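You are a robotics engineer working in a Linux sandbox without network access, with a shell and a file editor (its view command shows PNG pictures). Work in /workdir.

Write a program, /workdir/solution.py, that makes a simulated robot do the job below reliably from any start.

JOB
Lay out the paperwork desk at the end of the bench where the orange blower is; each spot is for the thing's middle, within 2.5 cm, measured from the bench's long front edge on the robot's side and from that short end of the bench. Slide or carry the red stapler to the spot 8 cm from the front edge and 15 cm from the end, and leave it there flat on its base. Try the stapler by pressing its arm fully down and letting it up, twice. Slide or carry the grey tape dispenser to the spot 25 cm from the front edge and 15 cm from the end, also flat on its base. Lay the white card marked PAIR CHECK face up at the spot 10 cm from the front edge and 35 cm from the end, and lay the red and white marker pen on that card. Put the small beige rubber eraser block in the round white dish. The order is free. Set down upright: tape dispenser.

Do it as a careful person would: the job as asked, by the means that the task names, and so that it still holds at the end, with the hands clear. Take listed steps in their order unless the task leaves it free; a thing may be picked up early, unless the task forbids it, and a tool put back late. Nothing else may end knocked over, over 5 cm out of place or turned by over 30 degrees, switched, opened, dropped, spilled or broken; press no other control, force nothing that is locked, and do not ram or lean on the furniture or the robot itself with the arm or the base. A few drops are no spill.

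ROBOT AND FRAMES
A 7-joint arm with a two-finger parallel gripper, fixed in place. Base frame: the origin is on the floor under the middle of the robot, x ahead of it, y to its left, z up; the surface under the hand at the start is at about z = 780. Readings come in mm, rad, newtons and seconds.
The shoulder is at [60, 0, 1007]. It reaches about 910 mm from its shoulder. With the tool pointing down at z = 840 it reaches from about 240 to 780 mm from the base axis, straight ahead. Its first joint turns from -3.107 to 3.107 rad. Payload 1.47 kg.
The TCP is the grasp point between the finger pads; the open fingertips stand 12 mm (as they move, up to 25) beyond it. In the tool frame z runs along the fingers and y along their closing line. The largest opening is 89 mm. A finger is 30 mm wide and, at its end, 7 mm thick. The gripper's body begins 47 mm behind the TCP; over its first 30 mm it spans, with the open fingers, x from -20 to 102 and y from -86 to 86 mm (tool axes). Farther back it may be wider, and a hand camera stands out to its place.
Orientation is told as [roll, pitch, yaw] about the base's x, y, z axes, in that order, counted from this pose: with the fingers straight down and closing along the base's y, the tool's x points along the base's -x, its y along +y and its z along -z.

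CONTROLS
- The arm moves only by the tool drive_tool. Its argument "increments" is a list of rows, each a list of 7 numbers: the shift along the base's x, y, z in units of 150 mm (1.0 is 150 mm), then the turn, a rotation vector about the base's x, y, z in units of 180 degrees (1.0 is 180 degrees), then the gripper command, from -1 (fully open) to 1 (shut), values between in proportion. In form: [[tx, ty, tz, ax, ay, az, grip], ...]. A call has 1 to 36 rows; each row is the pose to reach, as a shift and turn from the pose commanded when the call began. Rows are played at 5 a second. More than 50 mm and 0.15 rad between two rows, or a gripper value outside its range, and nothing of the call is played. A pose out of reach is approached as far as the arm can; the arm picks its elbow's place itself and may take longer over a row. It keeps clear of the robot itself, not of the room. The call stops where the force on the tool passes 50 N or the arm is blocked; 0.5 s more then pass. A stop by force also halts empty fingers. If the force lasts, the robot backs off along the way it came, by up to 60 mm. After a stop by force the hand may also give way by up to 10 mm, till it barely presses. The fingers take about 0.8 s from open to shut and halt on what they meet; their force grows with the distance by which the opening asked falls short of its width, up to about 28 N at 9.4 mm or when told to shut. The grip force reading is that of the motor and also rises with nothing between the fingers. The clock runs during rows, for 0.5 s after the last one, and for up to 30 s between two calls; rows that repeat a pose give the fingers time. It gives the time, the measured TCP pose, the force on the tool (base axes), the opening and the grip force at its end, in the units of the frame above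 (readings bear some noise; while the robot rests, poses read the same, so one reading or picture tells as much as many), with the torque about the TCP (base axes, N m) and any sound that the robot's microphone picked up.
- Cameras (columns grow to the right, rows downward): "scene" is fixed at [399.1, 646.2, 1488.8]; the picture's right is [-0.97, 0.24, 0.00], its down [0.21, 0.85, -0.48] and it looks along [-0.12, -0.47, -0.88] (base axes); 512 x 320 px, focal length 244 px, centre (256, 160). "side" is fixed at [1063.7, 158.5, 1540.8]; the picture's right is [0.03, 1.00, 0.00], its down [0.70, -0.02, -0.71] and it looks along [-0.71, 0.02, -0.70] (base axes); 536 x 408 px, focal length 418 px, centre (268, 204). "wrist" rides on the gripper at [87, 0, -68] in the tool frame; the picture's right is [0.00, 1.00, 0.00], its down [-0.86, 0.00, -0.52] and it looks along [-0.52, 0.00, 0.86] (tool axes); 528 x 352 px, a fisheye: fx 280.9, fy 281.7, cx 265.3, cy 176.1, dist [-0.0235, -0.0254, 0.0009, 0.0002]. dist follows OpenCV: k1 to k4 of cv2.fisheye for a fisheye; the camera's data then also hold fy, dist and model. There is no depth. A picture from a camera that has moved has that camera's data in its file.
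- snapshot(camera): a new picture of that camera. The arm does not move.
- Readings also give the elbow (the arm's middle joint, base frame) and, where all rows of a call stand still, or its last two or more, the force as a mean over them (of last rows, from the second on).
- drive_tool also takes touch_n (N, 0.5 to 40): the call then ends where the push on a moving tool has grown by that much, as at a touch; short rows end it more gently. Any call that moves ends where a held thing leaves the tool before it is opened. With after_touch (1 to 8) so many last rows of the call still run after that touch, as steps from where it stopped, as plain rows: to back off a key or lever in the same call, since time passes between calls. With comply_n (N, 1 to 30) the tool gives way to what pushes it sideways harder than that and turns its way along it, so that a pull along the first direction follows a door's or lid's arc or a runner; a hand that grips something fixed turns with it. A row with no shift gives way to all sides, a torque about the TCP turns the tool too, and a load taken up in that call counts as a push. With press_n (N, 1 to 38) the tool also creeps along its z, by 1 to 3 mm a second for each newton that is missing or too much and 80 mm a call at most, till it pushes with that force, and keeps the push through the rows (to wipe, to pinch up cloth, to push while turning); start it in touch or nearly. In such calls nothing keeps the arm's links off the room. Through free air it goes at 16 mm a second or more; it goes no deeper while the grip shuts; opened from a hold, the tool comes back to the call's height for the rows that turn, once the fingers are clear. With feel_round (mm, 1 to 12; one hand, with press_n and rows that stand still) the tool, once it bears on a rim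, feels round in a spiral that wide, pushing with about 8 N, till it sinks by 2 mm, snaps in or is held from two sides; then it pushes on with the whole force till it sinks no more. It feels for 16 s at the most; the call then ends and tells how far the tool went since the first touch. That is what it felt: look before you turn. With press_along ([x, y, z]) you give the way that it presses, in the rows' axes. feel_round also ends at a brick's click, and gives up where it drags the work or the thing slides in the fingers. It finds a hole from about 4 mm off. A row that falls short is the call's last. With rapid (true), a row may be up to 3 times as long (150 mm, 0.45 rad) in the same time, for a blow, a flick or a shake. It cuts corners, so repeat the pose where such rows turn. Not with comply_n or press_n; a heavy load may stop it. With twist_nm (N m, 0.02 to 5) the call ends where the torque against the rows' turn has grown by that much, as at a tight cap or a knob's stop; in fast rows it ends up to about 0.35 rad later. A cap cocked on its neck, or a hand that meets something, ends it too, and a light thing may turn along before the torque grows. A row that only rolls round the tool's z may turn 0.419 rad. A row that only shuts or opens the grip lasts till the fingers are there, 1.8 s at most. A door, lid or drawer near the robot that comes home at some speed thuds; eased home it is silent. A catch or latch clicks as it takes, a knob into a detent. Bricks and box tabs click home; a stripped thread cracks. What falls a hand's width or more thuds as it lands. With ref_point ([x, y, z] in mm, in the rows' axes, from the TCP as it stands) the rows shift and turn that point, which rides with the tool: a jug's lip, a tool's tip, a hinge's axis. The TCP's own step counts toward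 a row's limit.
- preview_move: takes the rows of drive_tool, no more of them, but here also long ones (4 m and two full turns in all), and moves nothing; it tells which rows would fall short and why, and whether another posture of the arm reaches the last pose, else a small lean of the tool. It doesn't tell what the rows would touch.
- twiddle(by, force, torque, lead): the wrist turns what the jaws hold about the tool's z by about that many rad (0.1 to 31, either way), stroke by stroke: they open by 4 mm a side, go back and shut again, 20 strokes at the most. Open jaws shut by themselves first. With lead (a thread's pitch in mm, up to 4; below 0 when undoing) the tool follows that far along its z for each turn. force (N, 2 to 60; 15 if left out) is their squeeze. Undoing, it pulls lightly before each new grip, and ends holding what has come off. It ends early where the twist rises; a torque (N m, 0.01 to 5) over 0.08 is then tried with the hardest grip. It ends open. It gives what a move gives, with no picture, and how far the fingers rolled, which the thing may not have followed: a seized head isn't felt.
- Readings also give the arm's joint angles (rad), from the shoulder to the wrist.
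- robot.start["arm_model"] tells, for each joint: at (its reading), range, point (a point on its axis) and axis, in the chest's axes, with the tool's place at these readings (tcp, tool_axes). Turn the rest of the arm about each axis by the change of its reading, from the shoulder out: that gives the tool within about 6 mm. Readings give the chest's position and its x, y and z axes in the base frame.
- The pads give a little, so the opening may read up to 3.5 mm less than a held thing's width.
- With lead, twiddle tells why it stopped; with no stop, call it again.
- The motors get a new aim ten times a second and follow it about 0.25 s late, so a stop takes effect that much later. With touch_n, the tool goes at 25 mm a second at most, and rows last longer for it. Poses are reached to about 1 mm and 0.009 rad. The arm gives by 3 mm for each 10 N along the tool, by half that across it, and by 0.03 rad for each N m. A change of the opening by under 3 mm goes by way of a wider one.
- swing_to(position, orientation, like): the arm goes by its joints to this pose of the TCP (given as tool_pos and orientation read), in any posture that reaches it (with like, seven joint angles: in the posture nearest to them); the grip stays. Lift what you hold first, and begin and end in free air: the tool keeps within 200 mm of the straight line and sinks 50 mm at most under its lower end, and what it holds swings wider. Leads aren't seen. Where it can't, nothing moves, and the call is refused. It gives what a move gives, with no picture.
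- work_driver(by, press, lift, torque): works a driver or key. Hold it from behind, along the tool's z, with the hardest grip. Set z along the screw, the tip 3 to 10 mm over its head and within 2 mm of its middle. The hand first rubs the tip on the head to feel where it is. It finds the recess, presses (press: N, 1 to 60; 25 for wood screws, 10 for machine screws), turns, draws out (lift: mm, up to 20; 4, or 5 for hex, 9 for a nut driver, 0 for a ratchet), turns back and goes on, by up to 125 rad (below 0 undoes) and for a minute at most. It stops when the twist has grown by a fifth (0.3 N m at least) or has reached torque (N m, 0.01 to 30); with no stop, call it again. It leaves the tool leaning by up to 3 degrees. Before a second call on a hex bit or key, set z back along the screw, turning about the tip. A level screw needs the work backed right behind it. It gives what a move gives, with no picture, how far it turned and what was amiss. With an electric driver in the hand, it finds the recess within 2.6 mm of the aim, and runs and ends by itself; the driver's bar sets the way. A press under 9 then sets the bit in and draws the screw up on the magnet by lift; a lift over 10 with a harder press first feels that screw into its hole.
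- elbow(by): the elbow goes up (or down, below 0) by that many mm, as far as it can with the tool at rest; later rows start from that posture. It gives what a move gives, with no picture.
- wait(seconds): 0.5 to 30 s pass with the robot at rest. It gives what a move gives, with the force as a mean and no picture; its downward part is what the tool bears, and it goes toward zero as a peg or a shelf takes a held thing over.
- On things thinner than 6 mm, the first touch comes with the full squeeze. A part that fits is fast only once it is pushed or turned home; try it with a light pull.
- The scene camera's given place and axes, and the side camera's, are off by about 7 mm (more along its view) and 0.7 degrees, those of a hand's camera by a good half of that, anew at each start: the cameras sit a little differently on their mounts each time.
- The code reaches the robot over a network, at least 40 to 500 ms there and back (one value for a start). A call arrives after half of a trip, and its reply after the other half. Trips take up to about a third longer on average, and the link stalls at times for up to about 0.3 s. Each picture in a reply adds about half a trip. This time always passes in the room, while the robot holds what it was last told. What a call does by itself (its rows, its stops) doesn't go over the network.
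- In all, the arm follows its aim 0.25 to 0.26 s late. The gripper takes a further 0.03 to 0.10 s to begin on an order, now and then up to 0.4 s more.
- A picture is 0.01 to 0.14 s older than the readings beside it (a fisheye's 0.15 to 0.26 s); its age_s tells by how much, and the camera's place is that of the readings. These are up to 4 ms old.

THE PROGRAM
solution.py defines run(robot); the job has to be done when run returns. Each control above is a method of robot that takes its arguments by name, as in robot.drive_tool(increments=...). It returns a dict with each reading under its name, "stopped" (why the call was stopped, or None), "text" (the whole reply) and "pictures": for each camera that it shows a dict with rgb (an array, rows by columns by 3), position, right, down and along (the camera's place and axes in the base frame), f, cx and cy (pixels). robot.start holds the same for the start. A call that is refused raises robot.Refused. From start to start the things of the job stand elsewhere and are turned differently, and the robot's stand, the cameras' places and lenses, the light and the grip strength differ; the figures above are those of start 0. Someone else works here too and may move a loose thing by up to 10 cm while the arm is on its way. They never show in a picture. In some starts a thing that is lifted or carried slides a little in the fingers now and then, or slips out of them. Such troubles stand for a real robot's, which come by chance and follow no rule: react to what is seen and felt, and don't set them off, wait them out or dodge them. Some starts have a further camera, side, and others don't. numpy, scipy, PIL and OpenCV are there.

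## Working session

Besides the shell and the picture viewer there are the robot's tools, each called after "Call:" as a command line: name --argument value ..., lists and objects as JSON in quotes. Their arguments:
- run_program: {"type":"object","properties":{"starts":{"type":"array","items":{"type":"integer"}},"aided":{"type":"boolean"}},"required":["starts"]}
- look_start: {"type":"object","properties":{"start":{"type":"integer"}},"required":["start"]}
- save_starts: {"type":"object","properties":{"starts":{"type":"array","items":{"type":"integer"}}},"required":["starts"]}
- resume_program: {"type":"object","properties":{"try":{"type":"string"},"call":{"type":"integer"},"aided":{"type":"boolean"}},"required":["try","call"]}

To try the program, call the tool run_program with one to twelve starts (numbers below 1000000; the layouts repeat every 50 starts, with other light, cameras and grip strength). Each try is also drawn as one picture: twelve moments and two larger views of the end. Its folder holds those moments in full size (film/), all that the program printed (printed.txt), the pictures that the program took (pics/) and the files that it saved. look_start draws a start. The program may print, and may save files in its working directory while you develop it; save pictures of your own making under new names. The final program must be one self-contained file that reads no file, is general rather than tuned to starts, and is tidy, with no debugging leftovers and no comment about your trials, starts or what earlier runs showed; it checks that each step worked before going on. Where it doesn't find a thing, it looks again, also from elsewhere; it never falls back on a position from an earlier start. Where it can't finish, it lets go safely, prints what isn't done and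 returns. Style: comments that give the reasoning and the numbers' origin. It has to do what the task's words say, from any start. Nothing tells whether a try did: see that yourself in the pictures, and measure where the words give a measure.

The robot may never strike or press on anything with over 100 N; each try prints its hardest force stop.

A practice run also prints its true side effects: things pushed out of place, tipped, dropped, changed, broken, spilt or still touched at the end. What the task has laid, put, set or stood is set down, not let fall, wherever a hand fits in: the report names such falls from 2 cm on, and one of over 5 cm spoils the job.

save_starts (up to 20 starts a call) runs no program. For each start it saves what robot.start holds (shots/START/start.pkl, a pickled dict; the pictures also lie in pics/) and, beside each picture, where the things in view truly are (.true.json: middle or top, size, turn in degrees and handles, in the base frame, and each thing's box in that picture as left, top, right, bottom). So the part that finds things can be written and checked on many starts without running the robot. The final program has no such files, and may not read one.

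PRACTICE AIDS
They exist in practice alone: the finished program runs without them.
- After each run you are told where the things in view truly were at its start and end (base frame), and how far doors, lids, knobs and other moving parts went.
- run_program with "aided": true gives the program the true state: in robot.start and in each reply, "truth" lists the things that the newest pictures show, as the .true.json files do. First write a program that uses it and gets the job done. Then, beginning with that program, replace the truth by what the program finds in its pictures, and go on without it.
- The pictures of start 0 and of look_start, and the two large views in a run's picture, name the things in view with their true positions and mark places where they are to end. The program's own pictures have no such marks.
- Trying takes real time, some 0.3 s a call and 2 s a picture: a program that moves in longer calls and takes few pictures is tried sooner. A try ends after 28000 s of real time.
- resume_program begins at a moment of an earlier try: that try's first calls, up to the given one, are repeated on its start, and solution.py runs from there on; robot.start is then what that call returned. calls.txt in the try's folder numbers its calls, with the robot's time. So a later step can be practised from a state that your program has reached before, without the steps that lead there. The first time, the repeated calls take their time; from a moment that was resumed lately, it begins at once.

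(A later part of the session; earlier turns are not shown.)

```bash
cd /workdir/dev; head -c 28000 v5.py
```

```text
from v4 import *
# ----------------------------------------------------------------------- job

# The spots asked for, as distances from the bench's end and from its front edge.
SPOTS = {STAPLER: (150, 80), DISPENSER: (150, 250), CARD: (350, 100)}
SPOT_LEEWAY = 22.0                    # of the 25 mm allowed, 3 are kept for the measuring
DISH_LEEWAY = 47.0                    # likewise of the 50 mm that it may end out of place
DISH_RADIUS = DISH.size[0] / 2
DISH_FLOOR = 8.0
WEIGHTS = {STAPLER: 2.1, DISPENSER: 6.1}      # N, as the wrist feels them; the rest is light
TOUCH = 2.5                           # N; the force readings scatter by under 1


def around(xy, radii, step=15):
    return np.array([xy + radius * unit(angle) for radius in radii
                     for angle in (range(0, 360, step) if radius else [0])])


def finger_room(goal, dish_xy):
    """Gap between a dish at these places and a thing, with the fingers beside its middle
    as they let go: 30 mm wide, and standing out by 4 mm of opening and 14.3 of their own."""
    fingers = replace(goal, kind=replace(goal.kind, size=(30, goal.kind.size[1] + 2 * 18.3, 0)))
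    return np.minimum(goal.gap(dish_xy) - 3, fingers.gap(dish_xy)) - DISH_RADIUS


class Desk:
    def __init__(self, robot):
        self.robot = robot
        self.arm = Arm(robot)
        self.mount = np.zeros(6)
        self.bench = self.clutter = self.dish_home = None
        self.things = {}
        self.shunned = []             # poses that the hand didn't get to
        self.touches = []             # those of them where it met something
        self.aims = {}                # where the stapler and the dispenser were last to go
        self.sag = 0                  # by how much the held thing may have slid down
        self.presses = 0

    # -- looking

    def snapshot(self):
        return self.robot.snapshot(camera="wrist")["pictures"]["wrist"]

    @staticmethod
    def lookout(bearing):
        """An easy pose for the arm, high over everything, with the camera looking down."""
        return Pose.of_camera(480 * unit(bearing), BENCH_Z + 400, bearing - 180, 30)

    def overviews(self):
        """Camera poses over the clutter's front, so that its faces are seen edge on, and
        over the desk. They are turned and leant differently, which the calibration needs."""
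        views = ((700, 270, 370, -125, 30), (480, 290, 370, -180, 15),
                 (170, 360, 420, -90, 30), (120, 120, 350, 0, 10))
        return [Pose.of_camera(self.bench.spot(u, v), self.bench.z + height,
                               heading(self.bench.along) + turn, tilt).untwisted().within_reach()
                for u, v, height, turn, tilt in views]

    def survey(self):
        """Finds the bench, the camera's true seat, the clutter and the things."""
        def pictures():
            return [Picture(shot, FULL_OPENING, self.mount) for shot in shots]

        self.arm.set_opening(FULL_OPENING)
        shots = []
        for bearing in (65, 30, -5, -40, 100):        # the last two only if need be
            if not shots:
                self.arm.swing(self.lookout(bearing))
            self.arm.follow([self.lookout(bearing)])
            shots.append(self.snapshot())
            self.bench = len(shots) >= 3 and rough_bench(pictures(), BENCH_Z)
            if self.bench:
                break
        else:
            raise Trouble("the bench's end with the blower isn't in sight")
        for pose in self.overviews():
            self.arm.follow([pose])
            shots.append(self.snapshot())
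        z = calibrate(pictures(), self.mount)
        views = pictures()
        self.bench = refine_bench(rough_bench(views, z) or self.bench, views)
        self.clutter = Clutter(self.bench, views)
        for kind in KINDS:
            self.note(self.seek(kind, views, Grid(3.0)))

    def seek(self, kind, pictures, grid):
        """The card may be partly under or behind the tall things, and the tape in the
        dispenser has nearly the eraser's colour."""
        tall = [self.things[other] for other in (STAPLER, DISPENSER) if other in self.things]
        if kind is CARD:
            pictures = [picture.without(tall) for picture in pictures]
        fit = find(kind, pictures, self.bench, grid, self.things.get(kind))
        if fit and kind is ERASER and any(thing.gap(fit.xy) < 10 for thing in tall):
            return None
        return fit

    def note(self, thing):
        """Keeps a new fit. A dish that has jumped was moved by someone else, and then
        belongs where they put it."""
        if thing is None:
            return
        if thing.kind is DISH:
            if self.dish_home is None:
                self.dish_home = thing.xy
            elif DISH in self.things and thing.differs(self.things[DISH], 15):
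                self.dish_home = self.dish_home + thing.xy - self.things[DISH].xy
        self.things[thing.kind] = thing
        self.clutter.exempt(thing)

    def look(self, wanted, held=None):
        """Takes a picture, seeks one thing in it and checks whether others in plain view
        have moved. True if the wanted one was found."""
        picture = Picture(self.snapshot(), self.arm.opening, self.mount).without([held] if held else [])
        self.clutter.carve(picture)
        z, found = self.bench.z, False
        for kind in KINDS:
            known = self.things.get(kind)
            if kind is wanted:
                middle, reach = picture.on_plane(picture.centre, z)[0], picture.origin[2] - z + 60
            elif known and picture.shows(known) and not (held and held.kind is kind):
                middle, reach = known.xy, 180
            else:
                continue
            fit = self.seek(kind, [picture], Grid(3.0, middle - reach, middle + reach))
            if kind is wanted:
                found = fit is not None
                self.note(fit)
            elif fit and fit.score > max(kind.sure + 0.1, 0.6) and fit.differs(known, 10):
                self.note(fit)
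        return found

    def view_of(self, xy, turn=0):
        """The pose from which the camera looks straight down on a place."""
        return Pose.of_camera(xy, self.bench.z + 300, heading(xy) - 180 + turn, 30)

    def locate(self, kind):
        """Looks for a thing from here, then from over its last place, then from all over."""
        self.arm.set_opening(FULL_OPENING)
        if self.look(kind):
            return self.things[kind]
        last = self.things.get(kind)
        for pose in [self.view_of(last.xy, turn) for turn in (45, -45) if last] + self.overviews():
            self.unwind()
            self.travel(pose)
            if self.look(kind):
                return self.things[kind]
        raise Trouble(f"the {kind.name} is nowhere to be seen")

    def thing(self, kind):
        return self.things.get(kind) or self.locate(kind)

    # -- keeping clear

    def obstacles(self, *ignored):
        """Points on all that stands up from the bench, save the ignored kinds."""
        return np.vstack([self.clutter.points()] + [
            thing.body() for kind, thing in self.things.items() if kind not in (CARD, *ignored)])

    def room(self, *ignored):
        """A function that gives the distance in plan from places to the nearest obstacle."""
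        tree = cKDTree(self.obstacles(*ignored)[:, :2])
        return lambda xy: tree.query(xy)[0]

    def headroom(self):
        """A function that gives how far a pose must go up for the hand to keep 25 mm from
        everything, and to be no lower than 160 mm, which is good for a look."""
        grid = Grid(5.0)
        heights = ndimage.maximum_filter(grid.heights(self.obstacles()), size=11) + 25

        def missing(pose):
            hand = ANY_HAND @ pose.axes.T + pose.xyz
            return max(0, self.bench.z + 160 - pose.xyz[2],
                       np.max(heights[grid.cells(hand[:, :2])] - hand[:, 2]))
        return missing

    def hover(self, pose, missing=None):
        """The pose drawn back along the fingers till the hand is clear."""
        missing = missing or self.headroom()
        while missing(pose) > 0.5:
            pose = pose.backed_to(pose.xyz[2] + min(missing(pose), 15))
        return pose

    def rise(self):
        """A lost hold stops the first try, so there is a second."""
        for _ in range(2):
            hover = self.hover(self.arm.pose)
            if hover.xyz[2] < self.arm.pose.xyz[2] + 9 or self.arm.follow([hover], step=25):
                break

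    def unwind(self):
        """A swing may sink by 50 mm, so it starts 100 mm over the blower, the tallest thing."""
        if self.arm.wound():
            self.rise()
            pose, high = self.arm.pose, self.bench.z + Clutter.BLOWER + 100
            self.arm.follow([pose.raised(max(0, high - pose.xyz[2])).within_reach()])
            if self.arm.pose.xyz[2] > high - 20:
                self.arm.swing(self.lookout(heading(pose.xyz)))

    def travel(self, pose):
        """Takes the empty hand to a pose, over everything that is on the way."""
        self.rise()
        start, missing = self.arm.pose, self.headroom()
        path = start.towards(pose, int(max(distance(start.xyz, pose.xyz) / 25,
                                           abs(start.yaw - pose.yaw) / 9.5)) + 1)
        lifts = ndimage.maximum_filter1d([missing(p) for p in path], 3)
        path = [p.raised(lift).within_reach() for p, lift in zip(path, lifts)]
        if not self.arm.follow(path + [pose.raised(missing(pose)).within_reach()]):
            if self.arm.state["stopped"]:
                raise Trouble("something is in the arm's way")

    def hand_gap(self, pose, opening, obstacles):
        near = obstacles[distance(obstacles[:, :2], pose.xyz[:2]) < 200]
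        if pose.tilt:                 # a leaning hand can meet an obstacle's side as well
            near = np.vstack([near - np.outer(near[:, 2] - self.bench.z, [0, 0, share])
                              for share in (0, 0.2, 0.4, 0.6)])
        return pose.clearance(near, hand_boxes(opening))

    def choose_goal(self, thing, grip, goals, obstacles):
        """Of goals that are as good for the job, the one that suits a grip best, and its cost."""
        options = []
        for goal in goals:
            pose = grip.pose(goal).untwisted()
            goal = replace(goal, yaw=pose.yaw - grip.turn)
            options.append((pose.raised(60).strain() + abs(goal.yaw - thing.yaw) / 40, goal))
        return cheapest(options, lambda goal: crowding(
            self.hand_gap(grip.pose(goal), grip.width + 8, obstacles) + 4))

    def choose_grip(self, thing, grips, goals=None):
        """The grip that is easiest for the arm and keeps the hand clearest, both here and at
        the goal, and its gap here. Having to set the thing down and grip it anew counts as 15."""
        obstacles = self.obstacles(thing.kind, *[ERASER] * (thing.kind is DISH))
        at_goal = self.obstacles(thing.kind, *[DISH] * (thing.kind is ERASER))
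        missing, options = self.headroom(), []
        for grip in grips:
            pose = grip.pose(thing).untwisted()
            cost = (grip.cost + pose.strain() + abs(pose.yaw - self.arm.pose.yaw) / 120
                    + 3 * max(0, 3 - pose.clearance(thing.body(), PALM_BOXES))
                    + 25 * sum(distance(pose.xyz, bad.xyz) < 12 for bad in self.shunned))
            options.append((cost, replace(grip, turn=pose.yaw - thing.yaw)))

        def gap(grip):
            return self.hand_gap(grip.pose(thing), max(grip.opening, grip.width), obstacles)

        def further(grip):
            pose = grip.pose(thing)
            cost = crowding(gap(grip)) + max(0, self.hover(pose, missing).strain() - pose.strain())
            if goals:
                last = grip if grip.firm else grips[0]
                cost += self.choose_goal(thing, last, goals(), at_goal)[0] + 15 * (not grip.firm)
            return cost

        grip = cheapest(options, further)[1]
        return grip, gap(grip)

    def free_place(self, thing, grip, waiting):
        """The nearest place where a held thing can be let go and later gripped in the best
        way. If it has to wait there, that is off the desk's spots as well."""
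        obstacles = self.obstacles(thing.kind)
        taken = [self.things[CARD]] if CARD in self.things else []
        if waiting:
            taken += [Thing(kind, self.spot(kind), heading(self.bench.along), self.bench.z)
                      for kind in SPOTS if kind is not thing.kind]
        tree = cKDTree(np.vstack([obstacles] + [other.body() for other in taken])[:, :2])
        options = []
        for xy in around(thing.xy, range(30, 331, 15)):
            there = replace(thing, xy=xy, z=self.bench.z)
            plan = there.body()[::3, :2]
            options.append((distance(xy, thing.xy) / 20 + 3 * crowding(tree.query(plan)[0].min() - 8)
                            + 3 * max(0, 30 - self.bench.margins(plan).min()), there))

        def awkward(there, grip, spare):
            pose = grip.pose(there).untwisted()
            return pose.strain() + crowding(self.hand_gap(pose, grip.opening, obstacles) - spare)

        return cheapest(options, lambda there: awkward(there, grip, 0) + min(
            awkward(there, best, 10) for best in variants(GRIPS[thing.kind][:1])))[1]

    # -- handling

    def approach(self, kind, grips, goals=None):
        """Brings the fingertips to 15 mm over a thing, and returns it with the grip to use.
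        Someone may move it meanwhile, so it is seen afresh from above and from there."""
        thing, doubted = self.thing(kind), False
        for _ in range(6):
            self.unwind()
            grip, _ = self.choose_grip(thing, grips, goals)
            self.travel(self.hover(grip.pose(thing)))
            thing = self.locate(kind)
            grip, gap = self.choose_grip(thing, grips, goals)
            pose = grip.pose(thing)
            hover, now = self.hover(pose), self.arm.pose
            if distance(hover.xyz, now.xyz) > 60 or abs(hover.yaw - now.yaw) > 45:
                self.travel(hover)
                if self.locate(kind).differs(thing, 8):
                    thing = self.things[kind]
                    continue
                thing = self.things[kind]
                pose = grip.pose(thing)
            if gap < -4:              # more than the maps and shapes are drawn too large
                raise Trouble(f"there is no room for the hand at the {kind.name}")
            self.arm.set_opening(grip.opening)
            self.travel(self.hover(pose))
            above = pose.backed_to(pose.xyz[2] + kind.size[2] + 15 - grip.tips)
            if not self.feel(above, pose, step=5):
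                thing = self.back_off(kind)
                continue
            seen = self.look(kind)
            if not self.things[kind].differs(thing, 7) and (seen or doubted):
                self.things[kind] = thing
                return thing, grip
            thing, doubted = self.things[kind], not seen
        raise Trouble(f"the hand doesn't get at the {kind.name}")

    def feel(self, pose, aim=None, step=3):
        """Goes gently to a pose. If it doesn't get there, the aim is shunned from then on."""
        if self.arm.go(pose, step, touch_n=TOUCH):
            return True
        print("the hand was held up on its way down")
        if self.arm.state["stopped"]:
            self.touches.append(aim or pose)
        self.shunned.append(aim or pose)
        return False

    def back_off(self, kind):
        self.rise()
        return self.locate(kind)

    def pick(self, thing, grip):
        """Feels its way down round a thing and grips it. True if the width is right."""
        if not self.feel(grip.pose(thing)):
            return False
        self.arm.set_opening(0)
        self.sag = 0
        if self.holds(grip):
            return True
        print(f"missed the {thing.kind.name}")
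        self.arm.set_opening(grip.opening)
        return False

    def holds(self, grip):
        return abs(self.arm.opening - grip.width) < 6

    def in_hand(self, thing, grip):
        """Where the held thing is now."""
        pose = self.arm.pose
        thing = replace(thing, yaw=pose.yaw - grip.turn)
        shift = pose.xyz - grip.pose(thing).xyz
        return replace(thing, xy=thing.xy + shift[:2], z=thing.z + shift[2])

    def carry(self, thing, grip, goal):
        """Carries a thing 12 mm over whatever is under it, so that a slip does no harm. A
        heavy one is weighed every 120 mm: if it has sagged on to the bench, it is held higher."""
        obstacles, weight = self.obstacles(thing.kind), WEIGHTS.get(thing.kind)
        if weight and CARD in self.things:        # sagging, it would sweep the card along
            obstacles = np.vstack([obstacles, self.things[CARD].body() + [0, 0, 16]])
        route = plan_route(self.bench, obstacles, thing, goal, grip, toll=0.1)
        poses = [grip.pose(replace(thing, xy=xy, yaw=yaw, z=self.bench.z + lift + 12))
                 for xy, yaw, lift in route]
        stage = 8 if weight else len(poses)
        for first in range(0, len(poses), stage):
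            if not self.arm.follow([p.raised(self.sag) for p in poses[first:first + stage]], step=20):
                return False
            if weight and -self.arm.push() < 0.7 * weight:
                print(f"the {thing.kind.name} sags in the fingers")
                self.sag = min(self.sag + 12, 24)
        return self.arm.go(poses[-1].raised(self.sag), step=20)

    def lower(self, grip, goal):
        """Lowers the held thing till its weight is taken, or 5 mm past the goal's level.
        True if it got within 9 mm of that level."""
        pose = grip.pose(goal)
        self.arm.follow([pose.raised(-5)], step=1.5, touch_n=WEIGHTS.get(goal.kind, 0) + 2)
        return self.arm.pose.xyz[2] < pose.xyz[2] + self.sag + 9

    def deliver(self, thing, grip, goals, support):
        """Sets the held thing down at one of goals(). The support that it is to lie on or in
        is looked at once more before that. True if it has come down there."""
        obstacles = self.obstacles(thing.kind, support)
        goal = self.choose_goal(thing, grip, goals(), obstacles)[1]
        if not self.carry(thing, grip, goal):
            return False
        if support:
            held, before = self.in_hand(thing, grip), self.things[support]
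            self.look(support, held)
            if self.things[support].differs(before, 7):
                goal = self.choose_goal(held, grip, goals(), obstacles)[1]
                if not self.carry(held, grip, goal):
                    return False
            else:                     # the earlier view of it was the better one
                self.things[support] = before
        return self.lower(grip, goal)

    def move(self, kind, goals=None, support=None):
        """One try at taking a thing to one of goals(), or else just to a free place."""
        way = self.choose_shove(self.thing(kind))
        if way:
            return self.shove(kind, way)
        thing, grip = self.approach(kind, GRIPS[kind], goals)
        if self.pick(thing, grip):
            if not (goals and grip.firm and self.deliver(thing, grip, goals, support)):
                if self.holds(grip):
                    held = self.in_hand(thing, grip)
                    self.carry(held, grip, self.free_place(held, grip, waiting=not goals))
                if self.holds(grip):
                    self.lower(grip, replace(self.in_hand(thing, grip), z=self.bench.z))
            self.things[kind] = replace(self.in_hand(thing, grip), z=self.bench.z)
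            if self.holds(grip):      # the dish has no room for more than 5 mm
                self.arm.set_opening(grip.width + (5 if support is DISH else 8))
            else:
                print(f"the {kind.name} slipped out of the fingers")
        self.back_off(kind)

    def choose_shove(self, thing):
        """How far a thing has to go along its length before it can be gripped; mostly 0.
        A shove is worth it where the hand has under 2 mm to spare or has touched something."""
        obstacles = self.obstacles(thing.kind)[:, :2]
        least = min(0, thing.gap(obstacles).min() - 2)
        options = [(0, 0)]
        for side in (-1, 1):
            cost = crowding(2) + crowding(self.choose_grip(thing, shoves(thing.kind, -side))[1])
            for way in side * np.arange(30, 211, 30):
                there = thing.ahead(way)
                if (there.gap(obstacles).min() < least
                        or self.bench.margins(there.body()[:, :2]).min() < 10):
                    break
                options.append((cost + abs(way) / 20, way))

        def awkward(way):
            there = thing.ahead(way)
            return (crowding(self.choose_grip(there, GRIPS[thing.kind])[1])
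                    + 15 * sum(there.gap(bad.xyz[:2]) < 10 for bad in self.touches))

        return cheapest(options, awkward)[1]

    def shove(self, kind, way):
        """Pushes a thing along its length, which can't tip it over. It may veer, so after
        100 mm at most it is looked at again."""
        planned, side, way = self.things[kind], np.sign(way), np.clip(way, -100, 100)
        thing, grip = self.approach(kind, shoves(kind, -side), lambda: [planned.ahead(way)])
        # If someone has moved it meanwhile, the plan is void.
        if not thing.differs(planned, 15) and self.feel(grip.pose(thing)):
            # Sliding takes less than its weight; more means that it has met something.
            self.arm.follow([grip.pose(thing.ahead(way + side * more)) for more in (10, 0)],
                            step=5, touch_n=WEIGHTS.get(kind, 0) + 4)
            self.things[kind] = replace(thing, xy=self.in_hand(thing, grip).xy)
        self.back_off(kind)

    def drag_dish(self, xy):
        dish, grip = self.approach(DISH, GRIPS[DISH], lambda: [replace(self.things[DISH], xy=xy)])
        # An eraser that leans inside may stop the fingers early; 8 mm under the rim will do.
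        self.arm.go(grip.pose(dish), step=3, touch_n=TOUCH)
        short = self.arm.pose.xyz[2] - grip.pose(dish).xyz[2]
        if short < DISH.size[2] - 8 - grip.tips:
            self.arm.set_opening(grip.width)
            self.arm.go(grip.pose(replace(dish, xy=xy)).raised(short), step=4, touch_n=12)
            self.arm.set_opening(grip.opening)
        # This shift is the robot's own, so it must not be taken for someone else's.
        self.things[DISH] = replace(dish, xy=self.in_hand(dish, grip).xy)
        if self.eraser_in(dish):
            eraser = self.things[ERASER]
            self.things[ERASER] = replace(eraser, xy=eraser.xy + self.things[DISH].xy - dish.xy)
        self.back_off(DISH)

    def slide_card(self):
        """One stroke. At 7 N the pads take the card along; pressed harder, it judders. They
        creep over it by about a sixth of the way, so strokes are kept to 105 mm."""
        card, grip = self.approach(CARD, GRIPS[CARD])
        goal = replace(card, xy=self.spot(CARD) + (self.spot(CARD) - card.xy).clip(-80, 80) / 6)
        route = plan_route(self.bench, self.obstacles(), card, goal, grip, toll=3)[:8]
        pose = grip.pose(card)
        self.arm.follow([pose.raised(-4)], step=2, touch_n=3)
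        level = self.arm.pose.xyz[2] - pose.xyz[2]
        if level < 6:
            self.arm.drive([[0.0] * 6] * 4, press_n=7)
            self.arm.follow([grip.pose(replace(card, xy=xy)).raised(level) for xy, _, _ in route[1:]],
                            step=5.5, press_n=7, touch_n=20)
            self.things[CARD] = replace(card, xy=self.in_hand(card, grip).xy)
        self.back_off(CARD)

    def press_stapler(self):
        """The arm's spring takes 7 N over its 12 mm of travel, so 11 N at that depth means
        that it has come down on the base."""
        stapler, grip = self.approach(STAPLER, PRESSES)
        top = grip.pose(stapler)
        while self.presses < 2:
            free = self.arm.push()
            self.arm.follow([top.raised(3)], step=4)
            self.arm.follow([top.raised(-13)], step=2)
            for _ in range(9):
                if self.arm.push() - free > 11:
                    break
                self.arm.drive([[0, 0, -1.5 / 150, 0, 0, 0]] * 3)
            depth = top.xyz[2] - self.arm.pose.xyz[2]
            pressed = self.arm.push() - free > 11 and 9 < depth < 19
            self.arm.follow([top.raised(10)], step=4)
            if not pressed:
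                break
            self.presses += 1
        self.back_off(STAPLER)

    def let_go(self):
        """After trouble: sets down whatever is held, and takes the hand clear."""
        if self.arm.grip == 1 and self.arm.opening > 8:
            pose = self.arm.pose
            self.arm.follow([pose.raised(self.bench.z + 25 - pose.xyz[2])], step=2, touch_n=8)
            self.arm.set_opening(self.arm.opening + 8)
        if self.clutter:
            self.rise()

    # -- laying out

    def spot(self, kind):
        return self.bench.spot(*SPOTS[kind])

    def dish_places(self, places, *ignored):
        """Cost of having the dish at each place: close to others or to the bench's edge."""
        gaps = self.room(DISH, ERASER, PEN, *ignored)(places) - DISH_RADIUS
        margin = min(50, self.bench.margins(self.dish_home).min())
        return crowding(gaps + 4) + 3 * np.maximum(0, margin - self.bench.margins(places).min(axis=1))

    def arrange(self, kind):
        """The pose at a thing's spot and the dish's last place that leave most to spare, of
        the spot's 25 mm, of the dish's 50 mm and between the two."""
        thing, dish = self.thing(kind), self.thing(DISH)
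        places = np.vstack([dish.xy, around(self.dish_home, (12, 22, 30, 36, 41, 45))])
        away = distance(places, self.dish_home)
        dish_cost = (self.dish_places(places, kind) + away / 10 + np.maximum(0, away - 38)
                     + 100 * (away > DISH_LEEWAY) + 5 * (distance(places, dish.xy) > 0))
        room = self.room(kind, DISH, ERASER, PEN)
        rim = kind.body[np.abs(kind.body[:, 1]) == kind.size[1] / 2]
        options = []
        for xy, turn in product(around(self.spot(kind), (0, 7, 13, 17, 20), 20), range(-80, 91, 10)):
            goal = replace(thing, xy=xy, yaw=heading(self.bench.along) + turn, z=self.bench.z)
            costs = (dish_cost + np.clip(6 - finger_room(goal, places), 0, 8)
                     + 3 * np.maximum(0, 3 + DISH_RADIUS - goal.gap(places)))
            off = distance(xy, self.spot(kind))
            cost = (costs.min() + off / 4 + max(0, off - 14) + abs(turn) / 25
                    + crowding(room(goal.world(rim)[:, :2]).min() - 8))
            options.append((cost, goal, places[np.argmin(costs)]))
        return min(options, key=lambda option: option[0])[1:]

    def make_room(self, place):
        """Takes away what lies in this place and isn't yet where it belongs. True if
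        there was something; the caller then plans anew."""
        for kind in (PEN, ERASER, STAPLER, DISPENSER, CARD):
            thing = self.thing(kind)
            if kind is place.kind or place.gap_to(thing) > 5:
                continue
            if kind is ERASER and self.eraser_in(self.thing(DISH)) or kind in SPOTS and self.on_spot(kind):
                continue
            if kind is CARD:
                self.slide_card()
            else:
                self.move(kind)
            return True
        return False

    def set_out(self, kind):
        """One try at standing the stapler or the dispenser on its spot. Where the dish leaves
        no room for the fingers, it is first drawn aside."""
        goal, dish_xy = self.arrange(kind)
        dish = self.things[DISH]
        if finger_room(goal, dish.xy) < 2:
            places = around(dish_xy, range(0, 41, 4))
            aside = places[np.argmin(self.dish_place
```

```bash
cd /workdir/dev; tail -c +28001 v5.py; cat dbg.py
```

```text
s(places, kind) + distance(places, dish_xy) / 4
                                     + 2 * np.maximum(0, 6 - finger_room(goal, places)))]
            if self.make_room(replace(dish, xy=aside)):
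                return
            self.drag_dish(aside)
            if finger_room(goal, self.things[DISH].xy) < 0:
                return
        if not self.make_room(goal):
            self.aims[kind] = goal.xy
            self.move(kind, lambda: [goal, replace(goal, yaw=goal.yaw + 180)])

    def return_dish(self):
        places = around(self.dish_home, (0, 12, 22, 30, 34, 38, 41, 43, 45), 5)
        gaps = np.min([self.thing(kind).gap(places) for kind in (STAPLER, DISPENSER)], axis=0)
        self.drag_dish(places[np.argmin(self.dish_places(places, STAPLER, DISPENSER)
                                        + distance(places, self.dish_home) / 2
                                        + 2 * np.maximum(0, 3 + DISH_RADIUS - gaps))])

    def lay_card(self):
        card = self.thing(CARD)
        on_top = [kind for kind in (PEN, STAPLER, DISPENSER) if card.gap_to(self.thing(kind)) < -3]
        if on_top:
            self.move(on_top[0])
        elif not self.make_room(replace(card, xy=self.spot(CARD))):
            self.slide_card()

    def lay_pen(self):
        def goals():
            card = self.things[CARD]
            return [Thing(PEN, card.xy, card.yaw + turn, card.z + CARD.size[2]) for turn in (0, 180)]

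        if not self.on_spot(CARD):
            raise Trouble("the pen has to wait for the card")
        self.move(PEN, goals, CARD)

    def put_eraser(self):
        # The fingers fill the dish's narrower bottom, so they stop 6 mm over its floor.
        self.thing(DISH)
        self.move(ERASER, lambda: [Thing(ERASER, self.things[DISH].xy, yaw, self.bench.z + DISH_FLOOR + 6)
                                   for yaw in ALL_ROUND], DISH)

    # -- checking

    def on_spot(self, kind):
        """Within 15 mm, or as near as the neighbours allow."""
        xy = self.thing(kind).xy
        allowed = distance(self.aims.get(kind, self.spot(kind)), self.spot(kind)) + 5
        return distance(xy, self.spot(kind)) < np.clip(allowed, 15, SPOT_LEEWAY)

    def eraser_in(self, dish):
        """Within 15 mm of the middle it can't be lying across the 82 mm wide mouth."""
        return ERASER in self.things and distance(self.things[ERASER].xy, dish.xy) < 15

    def pen_on_card(self):
        return self.thing(CARD).gap(self.thing(PEN).xy) < -18

    def steps(self):
        """(what is to be done, whether it is, one try at it, tries allowed). The eraser goes
        first and the card late, as that clears the others' spots and the card's way. The
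        dispenser goes before the stapler, as it can be gripped from above when they are close."""
        return [
            ("put the eraser in the dish", lambda: self.eraser_in(self.thing(DISH)), self.put_eraser, 5),
            ("stand the tape dispenser on its spot", lambda: self.on_spot(DISPENSER),
             lambda: self.set_out(DISPENSER), 8),
            ("stand the stapler on its spot", lambda: self.on_spot(STAPLER),
             lambda: self.set_out(STAPLER), 8),
            ("press the stapler twice", lambda: self.presses >= 2, self.press_stapler, 3),
            ("draw the dish back to its place",
             lambda: distance(self.thing(DISH).xy, self.dish_home) < DISH_LEEWAY, self.return_dish, 3),
            ("lay the card on its spot", lambda: self.on_spot(CARD), self.lay_card, 12),
            ("lay the pen on the card", self.pen_on_card, self.lay_pen, 5),
        ]

    def inspect(self):
        """Looks at each thing once more from straight above."""
        for kind in (PEN, CARD, STAPLER, DISPENSER, DISH, ERASER):
            pose = self.view_of(self.thing(kind).xy)
            if distance(pose.xyz, self.arm.pose.xyz) > 40:
                self.unwind()
                self.travel(pose)
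            self.locate(kind)

    def attempt(self, action):
        """Trouble with one step doesn't keep the others from being tried."""
        try:
            action()
        except (Trouble, self.robot.Refused) as trouble:
            print(trouble)
            self.let_go()
            return False
        return True

    def lay_out(self):
        """Works through the steps, checks the whole desk, and mends what has gone amiss.
        Returns what isn't done."""
        def work(name, done, one_try, tries):
            for _ in range(tries):
                if done():
                    break
                print("about to", name)
                one_try()
            if done():
                undone.remove(name)

        undone = [name for name, *_ in self.steps()]
        if not self.attempt(self.survey):
            return undone
        for _ in range(3):
            undone = [name for name, *_ in self.steps()]
            for step in self.steps():
                self.attempt(lambda: work(*step))
            if self.attempt(self.inspect):
                undone = [name for name, done, *_ in self.steps() if not done()]
                if not undone:
                    break
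        return undone


def run(robot):
    undone = Desk(robot).lay_out()
    print("not done: " + "; ".join(undone) if undone else "the desk is laid out")


# ---- DEBUG (development only)
import pickle as _pk, time as _time
_NAMES = {'stapler': 'stapler', 'tape dispenser': 'tape dispenser', 'card': 'check card', 'marker pen': 'marker pen', 'eraser': 'crepe eraser', 'dish': 'dipping dish'}
_LOG = []; _T = {}; _D = []; _OUT = []; _T0 = {}
import builtins as _b
def print(*a): _OUT.append(' '.join(map(str, a)))
def _uv(xy): return np.round(_D[0].bench.margins(np.array(xy[:2]))).astype(int).tolist() if _D and _D[0].bench else None
class _Spy:
    def __init__(s, r): s.r = r; s.start = r.start; s.Refused = r.Refused; s.n = 0; s.last = r.start
    def __getattr__(s, name):
        f = getattr(s.r, name)
        def call(**k):
            o = f(**k); s.n += 1
            for t in o.get('truth') or []: _T[t['name']] = t; _T0.setdefault(t['name'], t)
            if name == 'snapshot':
                _LOG.append(dict(n=s.n, pic=o['pictures']['wrist'], at=s.last, truth=o.get('truth'), mount=_D[0].mount.copy(), things={k.name: (t.xy, t.yaw, t.z) for k, t in _D[0].things.items()}))
            elif 'tool_pos' in o:
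                s.last = o
                opt = {a: b for a, b in k.items() if a != 'increments'}
                print(f"      #{s.n} t{o['clock']:.0f} {name[:5]} r{len(k.get('increments', []))} uv{_uv(o['tool_pos'])} h{o['tool_pos'][2]-780:.1f} rpy{np.round(np.degrees(o['orientation'])).astype(int).tolist()} w{o['gripper_width']} F{o.get('mean force', o['force'])} j3 {o['joint angles'][2]:.1f}", opt if name[0] == 'd' and opt else '', ('TOUCH' if 'changed by as much' in (o['stopped'] or '') else 'STOP ' + o['stopped'][:110] if o['stopped'] else ''), o.get('heard') or '')
            return o
        return call
_note = Desk.note
def _note2(self, thing):
    if thing is not None:
        t = _T.get(_NAMES[thing.kind.name]); e = ''
        if t and 'centre' in t: e = f"err {np.round(thing.xy - t['centre'][:2], 1)} {wrap(thing.yaw - t['yaw'], thing.kind.period or 1):.0f} z{t['centre'][2]-780:.0f}"
        print(f"    fit[{len(_LOG)-1}] {thing.kind.name} {_uv(thing.xy)} yaw{wrap(thing.yaw):.0f} s{thing.score:.2f}", e)
    _note(self, thing)
Desk.note = _note2
def _wrap(name, show):
    f = getattr(Desk, name)
    def g(self, *a, **k):
        r = f(self, *a, **k); print('  ', name, show(self, a, r)); return r
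    setattr(Desk, name, g)
_wrap('approach', lambda s, a, r: (a[0].name, ' '.join(f'{k}={float(v):.0f}' for k, v in vars(r[1]).items()), 'clear', round(float(r[1].pose(r[0]).clearance(s.obstacles(a[0], ERASER if a[0] is DISH else None), hand_boxes(max(r[1].opening, r[1].width)))), 1)))
_wrap('arrange', lambda s, a, r: (_uv(r[0].xy), round(r[0].yaw), 'dish', _uv(r[1]), 'home', _uv(s.dish_home), 'gap', round(float(r[0].gap(r[1]) - 45))))
_wrap('choose_shove', lambda s, a, r: (a[0].kind.name, int(r)))
_uw = Desk.unwind
def _uw2(self):
    if self.arm.wound(): print('UNWIND', self.arm.state['joint angles'])
    _uw(self)
Desk.unwind = _uw2
_wrap('free_place', lambda s, a, r: (r.kind.name, _uv(r.xy)))
_look = Desk.look
def _look2(self, wanted, held=None):
    r = _look(self, wanted, held)
    if not r: print(f'    NOT FOUND[{len(_LOG)-1}]', wanted.name)
    return r
Desk.look = _look2
_init = Desk.__init__
def _init2(self, robot): _init(self, robot); _D[:] = [self]
Desk.__init__ = _init2
_run = run
def run(robot):
    t0 = _time.process_time(); _LOG.clear(); _T.clear(); _D.clear(); _OUT.clear(); _T0.clear()
    try: _run(_Spy(robot))
    finally:
        d = _D[0]
        _pk.dump(dict(log=_LOG, bench=d.bench and vars(d.bench), home=d.dish_home), open('log.pkl', 'wb'))
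        open('dbg.txt', 'w').write('\n'.join(_OUT))
        _b.print(' '.join(('NF%s%s' % (l[13:l.index(']')+1], l.split()[-1][:4]) if 'NOT F' in l else l.split()[4][:5] if l.startswith('about') else '<' + l[:60] + '>') for l in _OUT if l[0] != ' ' or 'NOT F' in l)[:500], '| STOPs', sum('STOP' in l for l in _OUT))
        if 'bench end' in _T:
            U = unit(_T['bench end']['yaw']); V = unit(_T['bench end']['yaw'] + 90); C = _T['bench end']['top'][:2] - 240 * U - 170 * V
            c = lambda n, T=_T: np.array(T[n]['centre'][:2])
            _b.print('off:', [round(float(distance(c(_NAMES[k.name]), C + u * U + v * V))) for k, (u, v) in SPOTS.items()], 'pen', round(distance(c('marker pen'), c('check card'))), 'eraser', round(distance(c('crepe eraser'), c('dipping dish'))), 'dish', round(distance(c('dipping dish'), c('dipping dish', _T0))))
        _b.print('cpu', round(_time.process_time() - t0), 'pictures', len(_LOG))
```

Call:
run_program --starts '[303,305,306,318,325]' --aided true

```text
start 303: the program ran to its end; ended at 390 s after 179 calls; force stops 0; side effects: none; picture: runs/032_start303/film.png
truly, at the start (base frame, mm): stapler middle [576.0, 9.0, 796.0], turned -45.0 degrees; bench end top [325.0, 340.0, 780.0], turned -45.0 degrees; stapler arm middle [577.0, 8.0, 821.0], turned to -0.0 degrees (shut 0.0, open 9.0); tape dispenser middle [701.0, 14.0, 816.0], turned -45.0 degrees; check card middle [482.0, 180.0, 781.0], turned -45.0 degrees; marker pen middle [445.0, 304.0, 789.0], turned -45.0 degrees; crepe eraser middle [406.0, 423.0, 788.0], turned -129.0 degrees; dip dish top [290.0, 538.0, 788.0], turned 28.0 degrees; short end of the ankle strap middle [629.0, 235.0, 866.0]; parcel scale tare button middle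 [554.0, 314.0, 799.0], slid to -0.0 (shut 0.0, open 2.0)
truly, at the end (base frame, mm): stapler middle [199.0, 339.0, 796.0], turned -45.0 degrees; bench end top [325.0, 340.0, 780.0], turned -45.0 degrees; stapler arm middle [200.0, 338.0, 821.0], turned to -0.0 degrees (shut 0.0, open 9.0); tape dispenser middle [316.0, 461.0, 816.0], turned -15.0 degrees; check card middle [355.0, 214.0, 781.0], turned -44.0 degrees; marker pen middle [356.0, 212.0, 790.0], turned -43.0 degrees; crepe eraser middle [295.0, 559.0, 796.0], turned -134.0 degrees; dip dish top [295.0, 558.0, 788.0], turned 28.0 degrees; dipping dish middle [295.0, 558.0, 803.0], turned 28.0 degrees; heat dial middle [426.0, 617.0, 840.0], turned to -45.0 degrees (shut -45.0, open 45.0); blower switch middle [480.0, 566.0, 836.0], turned to -12.0 degrees (shut -12.0, open 12.0); blower head middle [514.0, 656.0, 945.0], turned to -0.0 degrees (shut -30.0, open 25.0); hot-air blower middle [491.0, 633.0, 872.0], turned -45.0 degrees; parcel scale middle [576.0, 414.0, 789.0], turned -45.0 degrees; parcel scale tare button middle [554.0, 314.0, 799.0], slid to -0.0 (shut 0.0, open 2.0)
truly, parts that move: stapler arm turns from 0 (shut) to 9 (open) degrees: -0 at the start, -0 to 9 on the way, -0 at the end; parcel scale tare button slides from 0 (shut) to 2 (open) mm: -0 at the start, -0 to -0 on the way, -0 at the end; heat dial turns from -45 (shut) to 45 (open) degrees: -45 at the start, -45 to -45 on the way, -45 at the end; blower switch turns from -12 (shut) to 12 (open) degrees: -12 at the start, -12 to -12 on the way, -12 at the end; blower head turns from -30 (shut) to 25 (open) degrees: -0 at the start, -0 to -0 on the way, -0 at the end; silver left shoe ankle chain turns from -70 (shut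) to 70 (open) degrees: 0 at the start, 0 to 0 on the way, 0 at the end; silver right shoe ankle chain turns from -70 (shut) to 70 (open) degrees: 0 at the start, 0 to 0 on the way, 0 at the end; second drawer slides from 0 (shut) to 315 (open) mm: 0 at the start, 0 to 0 on the way, 0 at the end
erase tape stapl stapl card card pen <the marker pen slipped out of the fingers> pen <the desk is laid out> | STOPs 1
off: [2, 2, 2] pen 2 eraser 1 dish 21
cpu 26 pictures 42

start 305: the program ran to its end; ended at 339 s after 153 calls; force stops 0; side effects: none; picture: runs/032_start305/film.png
truly, at the start (base frame, mm): stapler middle [542.0, -7.0, 796.0], turned -45.0 degrees; bench end top [325.0, 340.0, 780.0], turned -45.0 degrees; stapler arm middle [543.0, -8.0, 821.0], turned to -0.0 degrees (shut 0.0, open 9.0); tape dispenser middle [657.0, 69.0, 816.0], turned -45.0 degrees; check card middle [516.0, 200.0, 781.0], turned -45.0 degrees; marker pen middle [426.0, 322.0, 789.0], turned 121.0 degrees; crepe eraser middle [396.0, 479.0, 788.0], turned -84.0 degrees; dip dish top [325.0, 594.0, 788.0], turned -45.0 degrees; dipping dish middle [325.0, 594.0, 803.0], turned -45.0 degrees; heat dial middle [426.0, 617.0, 840.0], turned to -45.0 degrees (shut -45.0, open 45.0); blower head middle [514.0, 656.0, 945.0], turned to -0.0 degrees (shut -30.0, open 25.0); blower switch middle [480.0, 566.0, 836.0], turned to -12.0 degrees (shut -12.0, open 12.0)
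truly, at the end (base frame, mm): stapler middle [198.0, 340.0, 796.0], turned -45.0 degrees; bench end top [325.0, 340.0, 780.0], turned -45.0 degrees; stapler arm middle [199.0, 339.0, 821.0], turned to -0.0 degrees (shut 0.0, open 9.0); tape dispenser middle [317.0, 463.0, 816.0], turned -45.0 degrees; check card middle [362.0, 205.0, 781.0], turned -43.0 degrees; marker pen middle [363.0, 205.0, 791.0], turned 136.0 degrees; crepe eraser middle [328.0, 594.0, 796.0], turned 165.0 degrees; dip dish top [325.0, 594.0, 788.0], turned -45.0 degrees; dipping dish middle [325.0, 594.0, 803.0], turned -45.0 degrees; heat dial middle [426.0, 617.0, 840.0], turned to -45.0 degrees (shut -45.0, open 45.0); blower switch middle [480.0, 566.0, 836.0], turned to -12.0 degrees (shut -12.0, open 12.0); blower head middle [514.0, 656.0, 945.0], turned to -0.0 degrees (shut -30.0, open 25.0); hot-air blower middle [491.0, 633.0, 872.0], turned -45.0 degrees; parcel scale middle [576.0, 414.0, 789.0], turned -45.0 degrees; parcel scale tare button middle [554.0, 314.0, 799.0], slid to -0.0 (shut 0.0, open 2.0); hot-air blower cord middle [686.0, 633.0, 790.0]
truly, parts that move: stapler arm turns from 0 (shut) to 9 (open) degrees: -0 at the start, -0 to 9 on the way, -0 at the end; heat dial turns from -45 (shut) to 45 (open) degrees: -45 at the start, -45 to -45 on the way, -45 at the end; blower head turns from -30 (shut) to 25 (open) degrees: -0 at the start, -0 to -0 on the way, -0 at the end; blower switch turns from -12 (shut) to 12 (open) degrees: -12 at the start, -12 to -12 on the way, -12 at the end; parcel scale tare button slides from 0 (shut) to 2 (open) mm: -0 at the start, -0 to -0 on the way, -0 at the end; silver left shoe ankle chain turns from -70 (shut) to 70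 (open) degrees: 0 at the start, 0 to 0 on the way, 0 at the end; silver right shoe ankle chain turns from -70 (shut) to 70 (open) degrees: 0 at the start, 0 to 0 on the way, 0 at the end; top drawer slides from 0 (shut) to 315 (open) mm: 0 at the start, 0 to 0 on the way, 0 at the end
erase tape stapl stapl card card pen <the desk is laid out> | STOPs 0
off: [0, 3, 12] pen 1 eraser 3 dish 0
cpu 25 pictures 36

start 306: the program ran to its end; ended at 345 s after 160 calls; force stops 0; side effects: none; picture: runs/032_start306/film.png
truly, at the start (base frame, mm): stapler middle [488.0, -14.0, 796.0], turned -45.0 degrees; bench end top [325.0, 340.0, 780.0], turned -45.0 degrees; stapler arm middle [489.0, -15.0, 821.0], turned to -0.0 degrees (shut 0.0, open 9.0); tape dispenser middle [663.0, 43.0, 816.0], turned -45.0 degrees; check card middle [551.0, 152.0, 781.0], turned -45.0 degrees; marker pen middle [422.0, 308.0, 789.0], turned 130.0 degrees; crepe eraser middle [300.0, 417.0, 788.0], turned 86.0 degrees; dip dish top [261.0, 528.0, 788.0], turned -146.0 degrees; short end of the ankle strap middle [629.0, 235.0, 866.0]; short end of the ankle strap middle [693.0, 173.0, 866.0]; parcel scale tare button middle [554.0, 314.0, 799.0], slid to -0.0 (shut 0.0, open 2.0); ankle strap middle [678.0, 238.0, 843.0]; ankle strap middle [740.0, 170.0, 841.0]; silver left shoe ankle chain middle [698.0, 248.0, 827.0], turned to 0.0 degrees (shut -70.0, open 70.0); silver right shoe ankle chain middle [721.0, 224.0, 827.0], turned to 0.0 degrees (shut -70.0, open 70.0); left party shoe middle [705.0, 302.0, 834.0], turned -41.0 degrees
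truly, at the end (base frame, mm): stapler middle [196.0, 341.0, 796.0], turned -45.0 degrees; bench end top [325.0, 340.0, 780.0], turned -45.0 degrees; stapler arm middle [197.0, 340.0, 821.0], turned to -0.0 degrees (shut 0.0, open 9.0); tape dispenser middle [324.0, 449.0, 816.0], turned 5.0 degrees; check card middle [355.0, 214.0, 781.0], turned -47.0 degrees; marker pen middle [357.0, 216.0, 791.0], turned 133.0 degrees; crepe eraser middle [260.0, 531.0, 796.0], turned 90.0 degrees; dip dish top [261.0, 528.0, 788.0], turned -146.0 degrees; dipping dish middle [261.0, 528.0, 803.0], turned -146.0 degrees; heat dial middle [426.0, 617.0, 840.0], turned to -45.0 degrees (shut -45.0, open 45.0); blower switch middle [480.0, 566.0, 836.0], turned to -12.0 degrees (shut -12.0, open 12.0); blower head middle [514.0, 656.0, 945.0], turned to -0.0 degrees (shut -30.0, open 25.0); hot-air blower middle [491.0, 633.0, 872.0], turned -45.0 degrees; parcel scale middle [576.0, 414.0, 789.0], turned -45.0 degrees; parcel scale tare button middle [554.0, 314.0, 799.0], slid to -0.0 (shut 0.0, open 2.0)
truly, parts that move: stapler arm turns from 0 (shut) to 9 (open) degrees: -0 at the start, -0 to 9 on the way, -0 at the end; parcel scale tare button slides from 0 (shut) to 2 (open) mm: -0 at the start, -0 to -0 on the way, -0 at the end; silver left shoe ankle chain turns from -70 (shut) to 70 (open) degrees: 0 at the start, 0 to 0 on the way, 0 at the end; silver right shoe ankle chain turns from -70 (shut) to 70 (open) degrees: 0 at the start, 0 to 0 on the way, 0 at the end; heat dial turns from -45 (shut) to 45 (open) degrees: -45 at the start, -45 to -45 on the way, -45 at the end; blower switch turns from -12 (shut) to 12 (open) degrees: -12 at the start, -12 to -12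 on the way, -12 at the end; blower head turns from -30 (shut) to 25 (open) degrees: -0 at the start, -0 to -0 on the way, -0 at the end; top drawer slides from 0 (shut) to 315 (open) mm: 0 at the start, 0 to 0 on the way, 0 at the end
erase tape stapl stapl card card card pen <the desk is laid out> | STOPs 0
off: [2, 13, 2] pen 3 eraser 3 dish 0
cpu 23 pictures 39

start 318: the program ran to its end; ended at 328 s after 150 calls; force stops 0; side effects: none; picture: runs/032_start318/film.png
truly, at the start (base frame, mm): stapler middle [582.0, -41.0, 796.0], turned -45.0 degrees; bench end top [290.0, 375.0, 780.0], turned -45.0 degrees; stapler arm middle [583.0, -42.0, 821.0], turned to -0.0 degrees (shut 0.0, open 9.0); tape dispenser middle [603.0, 108.0, 816.0], turned -45.0 degrees; check card middle [466.0, 188.0, 781.0], turned -45.0 degrees; marker pen middle [410.0, 340.0, 789.0], turned -45.0 degrees; crepe eraser middle [340.0, 333.0, 788.0], turned -25.0 degrees; dip dish top [240.0, 598.0, 788.0], turned -100.0 degrees; short end of the ankle strap middle [657.0, 209.0, 866.0]; short end of the ankle strap middle [594.0, 270.0, 866.0]
truly, at the end (base frame, mm): stapler middle [162.0, 376.0, 796.0], turned -46.0 degrees; bench end top [290.0, 375.0, 780.0], turned -45.0 degrees; stapler arm middle [163.0, 375.0, 821.0], turned to -0.0 degrees (shut 0.0, open 9.0); tape dispenser middle [279.0, 496.0, 816.0], turned -15.0 degrees; check card middle [321.0, 250.0, 781.0], turned -42.0 degrees; marker pen middle [319.0, 249.0, 791.0], turned -43.0 degrees; crepe eraser middle [240.0, 598.0, 796.0], turned -30.0 degrees; dip dish top [240.0, 598.0, 788.0], turned -100.0 degrees; dipping dish middle [240.0, 598.0, 803.0], turned -100.0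 degrees; heat dial middle [391.0, 653.0, 840.0], turned to -45.0 degrees (shut -45.0, open 45.0); blower switch middle [445.0, 601.0, 836.0], turned to -12.0 degrees (shut -12.0, open 12.0); blower head middle [479.0, 691.0, 945.0], turned to -0.0 degrees (shut -30.0, open 25.0); hot-air blower middle [456.0, 668.0, 872.0], turned -45.0 degrees; blower fan middle [517.0, 729.0, 945.0], turned to 0.0 degrees (shut 0.0, open 360.0); parcel scale middle [541.0, 449.0, 789.0], turned -45.0 degrees; parcel scale tare button middle [519.0, 350.0, 799.0], slid to -0.0 (shut 0.0, open 2.0)
truly, parts that move: stapler arm turns from 0 (shut) to 9 (open) degrees: -0 at the start, -0 to 9 on the way, -0 at the end; heat dial turns from -45 (shut) to 45 (open) degrees: -45 at the start, -45 to -45 on the way, -45 at the end; blower switch turns from -12 (shut) to 12 (open) degrees: -12 at the start, -12 to -12 on the way, -12 at the end; blower head turns from -30 (shut) to 25 (open) degrees: -0 at the start, -0 to -0 on the way, -0 at the end; parcel scale tare button slides from 0 (shut) to 2 (open) mm: -0 at the start, -0 to -0 on the way, -0 at the end; silver left shoe ankle chain turns from -70 (shut) to 70 (open) degrees: 0 at the start, 0 to 0 on the way, 0 at the end; silver right shoe ankle chain turns from -70 (shut) to 70 (open) degrees: 0 at the start, 0 to 0 on the way, 0 at the end; blower fan turns from 0 (shut) to 360 (open) degrees: 0 at the start, 0 to 0 on the way, 0 at the end
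erase tape stapl stapl card card pen <the desk is laid out> | STOPs 0
off: [1, 4, 4] pen 2 eraser 0 dish 0
cpu 22 pictures 36

start 325: the program ran to its end; ended at 340 s after 160 calls; force stops 0; side effects: none; picture: runs/032_start325/film.png
truly, at the start (base frame, mm): stapler middle [472.0, -5.0, 796.0], turned -45.0 degrees; bench end top [361.0, 304.0, 780.0], turned -45.0 degrees; stapler arm middle [473.0, -6.0, 821.0], turned to -0.0 degrees (shut 0.0, open 9.0); tape dispenser middle [704.0, -87.0, 816.0], turned -45.0 degrees; check card middle [559.0, 120.0, 781.0], turned -45.0 degrees; marker pen middle [481.0, 269.0, 789.0], turned -45.0 degrees; crepe eraser middle [405.0, 411.0, 788.0], turned -125.0 degrees; dip dish top [334.0, 550.0, 788.0], turned 44.0 degrees; parcel scale tare button middle [590.0, 279.0, 799.0], slid to -0.0 (shut 0.0, open 2.0); ankle strap middle [714.0, 202.0, 843.0]
truly, at the end (base frame, mm): stapler middle [233.0, 306.0, 796.0], turned -45.0 degrees; bench end top [361.0, 304.0, 780.0], turned -45.0 degrees; stapler arm middle [234.0, 305.0, 821.0], turned to -0.0 degrees (shut 0.0, open 9.0); tape dispenser middle [352.0, 424.0, 816.0], turned -35.0 degrees; check card middle [388.0, 179.0, 781.0], turned -51.0 degrees; marker pen middle [386.0, 178.0, 791.0], turned -51.0 degrees; crepe eraser middle [333.0, 552.0, 796.0], turned -120.0 degrees; dip dish top [334.0, 550.0, 788.0], turned 44.0 degrees; dipping dish middle [334.0, 550.0, 803.0], turned 44.0 degrees; heat dial middle [462.0, 582.0, 840.0], turned to -45.0 degrees (shut -45.0, open 45.0); blower switch middle [516.0, 530.0, 836.0], turned to -12.0 degrees (shut -12.0, open 12.0); blower head middle [550.0, 621.0, 945.0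], turned to -0.0 degrees (shut -30.0, open 25.0); hot-air blower middle [527.0, 598.0, 872.0], turned -45.0 degrees; parcel scale middle [611.0, 379.0, 789.0], turned -45.0 degrees; parcel scale tare button middle [590.0, 279.0, 799.0], slid to -0.0 (shut 0.0, open 2.0)
truly, parts that move: stapler arm turns from 0 (shut) to 9 (open) degrees: -0 at the start, -0 to 9 on the way, -0 at the end; parcel scale tare button slides from 0 (shut) to 2 (open) mm: -0 at the start, -0 to -0 on the way, -0 at the end; heat dial turns from -45 (shut) to 45 (open) degrees: -45 at the start, -45 to -45 on the way, -45 at the end; blower switch turns from -12 (shut) to 12 (open) degrees: -12 at the start, -12 to -12 on the way, -12 at the end; blower head turns from -30 (shut) to 25 (open) degrees: -0 at the start, -0 to -0 on the way, -0 at the end; silver left shoe ankle chain turns from -70 (shut) to 70 (open) degrees: 0 at the start, 0 to 0 on the way, 0 at the end; silver right shoe ankle chain turns from -70 (shut) to 70 (open) degrees: 0 at the start, 0 to 0 on the way, 0 at the end; second drawer slides from 0 (shut) to 315 (open) mm: 0 at the start, 0 to 0 on the way, 0 at the end
erase NF[9]dish tape stapl stapl card card card pen <the desk is laid out> | STOPs 0
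off: [2, 2, 3] pen 2 eraser 2 dish 0
cpu 22 pictures 39
```

```bash
cd /workdir; grep -n "STOP" -B12 -A12 runs/032_start303/dbg.txt | cut -c1-220
```

```text
157-   choose_shove ('marker pen', 0)
158-      #139 t315 drive r23 uv[348, 231] h159.8 rpy[0, 0, 135] w88.9 F[0.01, 0.05, 0.08] j3 0.2   
159-    fit[29] marker pen [350, 231] yaw-45 s0.80 err [-0.3  1.8] -0 z9
160-      #141 t317 drive r3 uv[348, 232] h159.8 rpy[0, 0, 135] w33.7 F[-0.02, -0.14, -0.15] j3 0.2   
161-      #142 t319 drive r4 uv[350, 230] h159.9 rpy[0, 0, 135] w33.7 F[0.08, -0.09, 0.04] j3 0.2   
162-      #143 t324 drive r23 uv[351, 233] h58.1 rpy[0, 0, 135] w33.7 F[-0.22, 0.1, 0.0] j3 0.2 {'touch_n': 2.5}  
163-      #144 t326 drive r3 uv[351, 231] h59.1 rpy[0, 0, 135] w33.7 F[-0.01, -0.12, -0.32] j3 0.2 {'touch_n': 2.5}  
164-    fit[30] marker pen [350, 231] yaw-45 s0.72 err [-0.8  2.1] -0 z9
165-   approach ('marker pen', 'x=0 tips=2 width=16 opening=34 cost=0 turn=-540 tilt=0 y=0 firm=1', 'clear', 23.1)
166-      #146 t330 drive r13 uv[350, 230] h26.0 rpy[0, 0, 135] w33.7 F[-0.3, -0.22, -0.03] j3 0.2 {'touch_n': 2.5}  
167-      #147 t331 drive r3 uv[351, 231] h28.3 rpy[0, 0, 135] w33.7 F[-0.06, -0.27, -0.15] j3 0.2 {'touch_n': 2.5}  
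168-      #148 t333 drive r3 uv[351, 231] h27.9 rpy[0, 0, 135] w16.4 F[-0.12, -0.12, -0.22] j3 0.2   
169:      #149 t335 drive r14 uv[351, 168] h40.9 rpy[0, 0, 134] w0.0 F[-0.3, 0.1, -0.2] j3 0.2  STOP stopped in row 9: the held thing left the tool; the commanded pose is now the measured one 
170-the marker pen slipped out of the fingers
171-      #150 t337 drive r7 uv[351, 170] h159.0 rpy[0, 0, 134] w0.0 F[-0.34, -0.17, 0.36] j3 0.2   
172-      #151 t339 drive r3 uv[351, 170] h159.1 rpy[0, 0, 135] w89.0 F[-0.13, -0.02, 0.16] j3 0.2   
173-    fit[31] marker pen [351, 189] yaw-46 s0.86 err [-0.8  1.6] -0 z8
174-about to lay the pen on the card
175-   choose_shove ('marker pen', 0)
176-      #153 t342 drive r4 uv[350, 188] h159.9 rpy[0, 0, 133] w89.0 F[0.21, 0.1, -0.32] j3 0.2   
177-    fit[32] marker pen [351, 188] yaw-46 s0.85 err [-1.2  1.2] -0 z8
178-      #155 t345 drive r3 uv[350, 188] h159.9 rpy[0, 0, 133] w33.7 F[0.09, -0.16, -0.26] j3 0.2   
179-      #156 t346 drive r4 uv[351, 188] h160.1 rpy[0, 0, 133] w33.7 F[0.0, 0.05, 0.03] j3 0.2   
180-      #157 t352 drive r23 uv[352, 188] h57.6 rpy[0, 0, 134] w33.7 F[0.04, 0.16, -0.25] j3 0.2 {'touch_n': 2.5}  
181-    fit[33] marker pen [350, 188] yaw-46 s0.85 err [-1.8  1.6] -0 z8
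```

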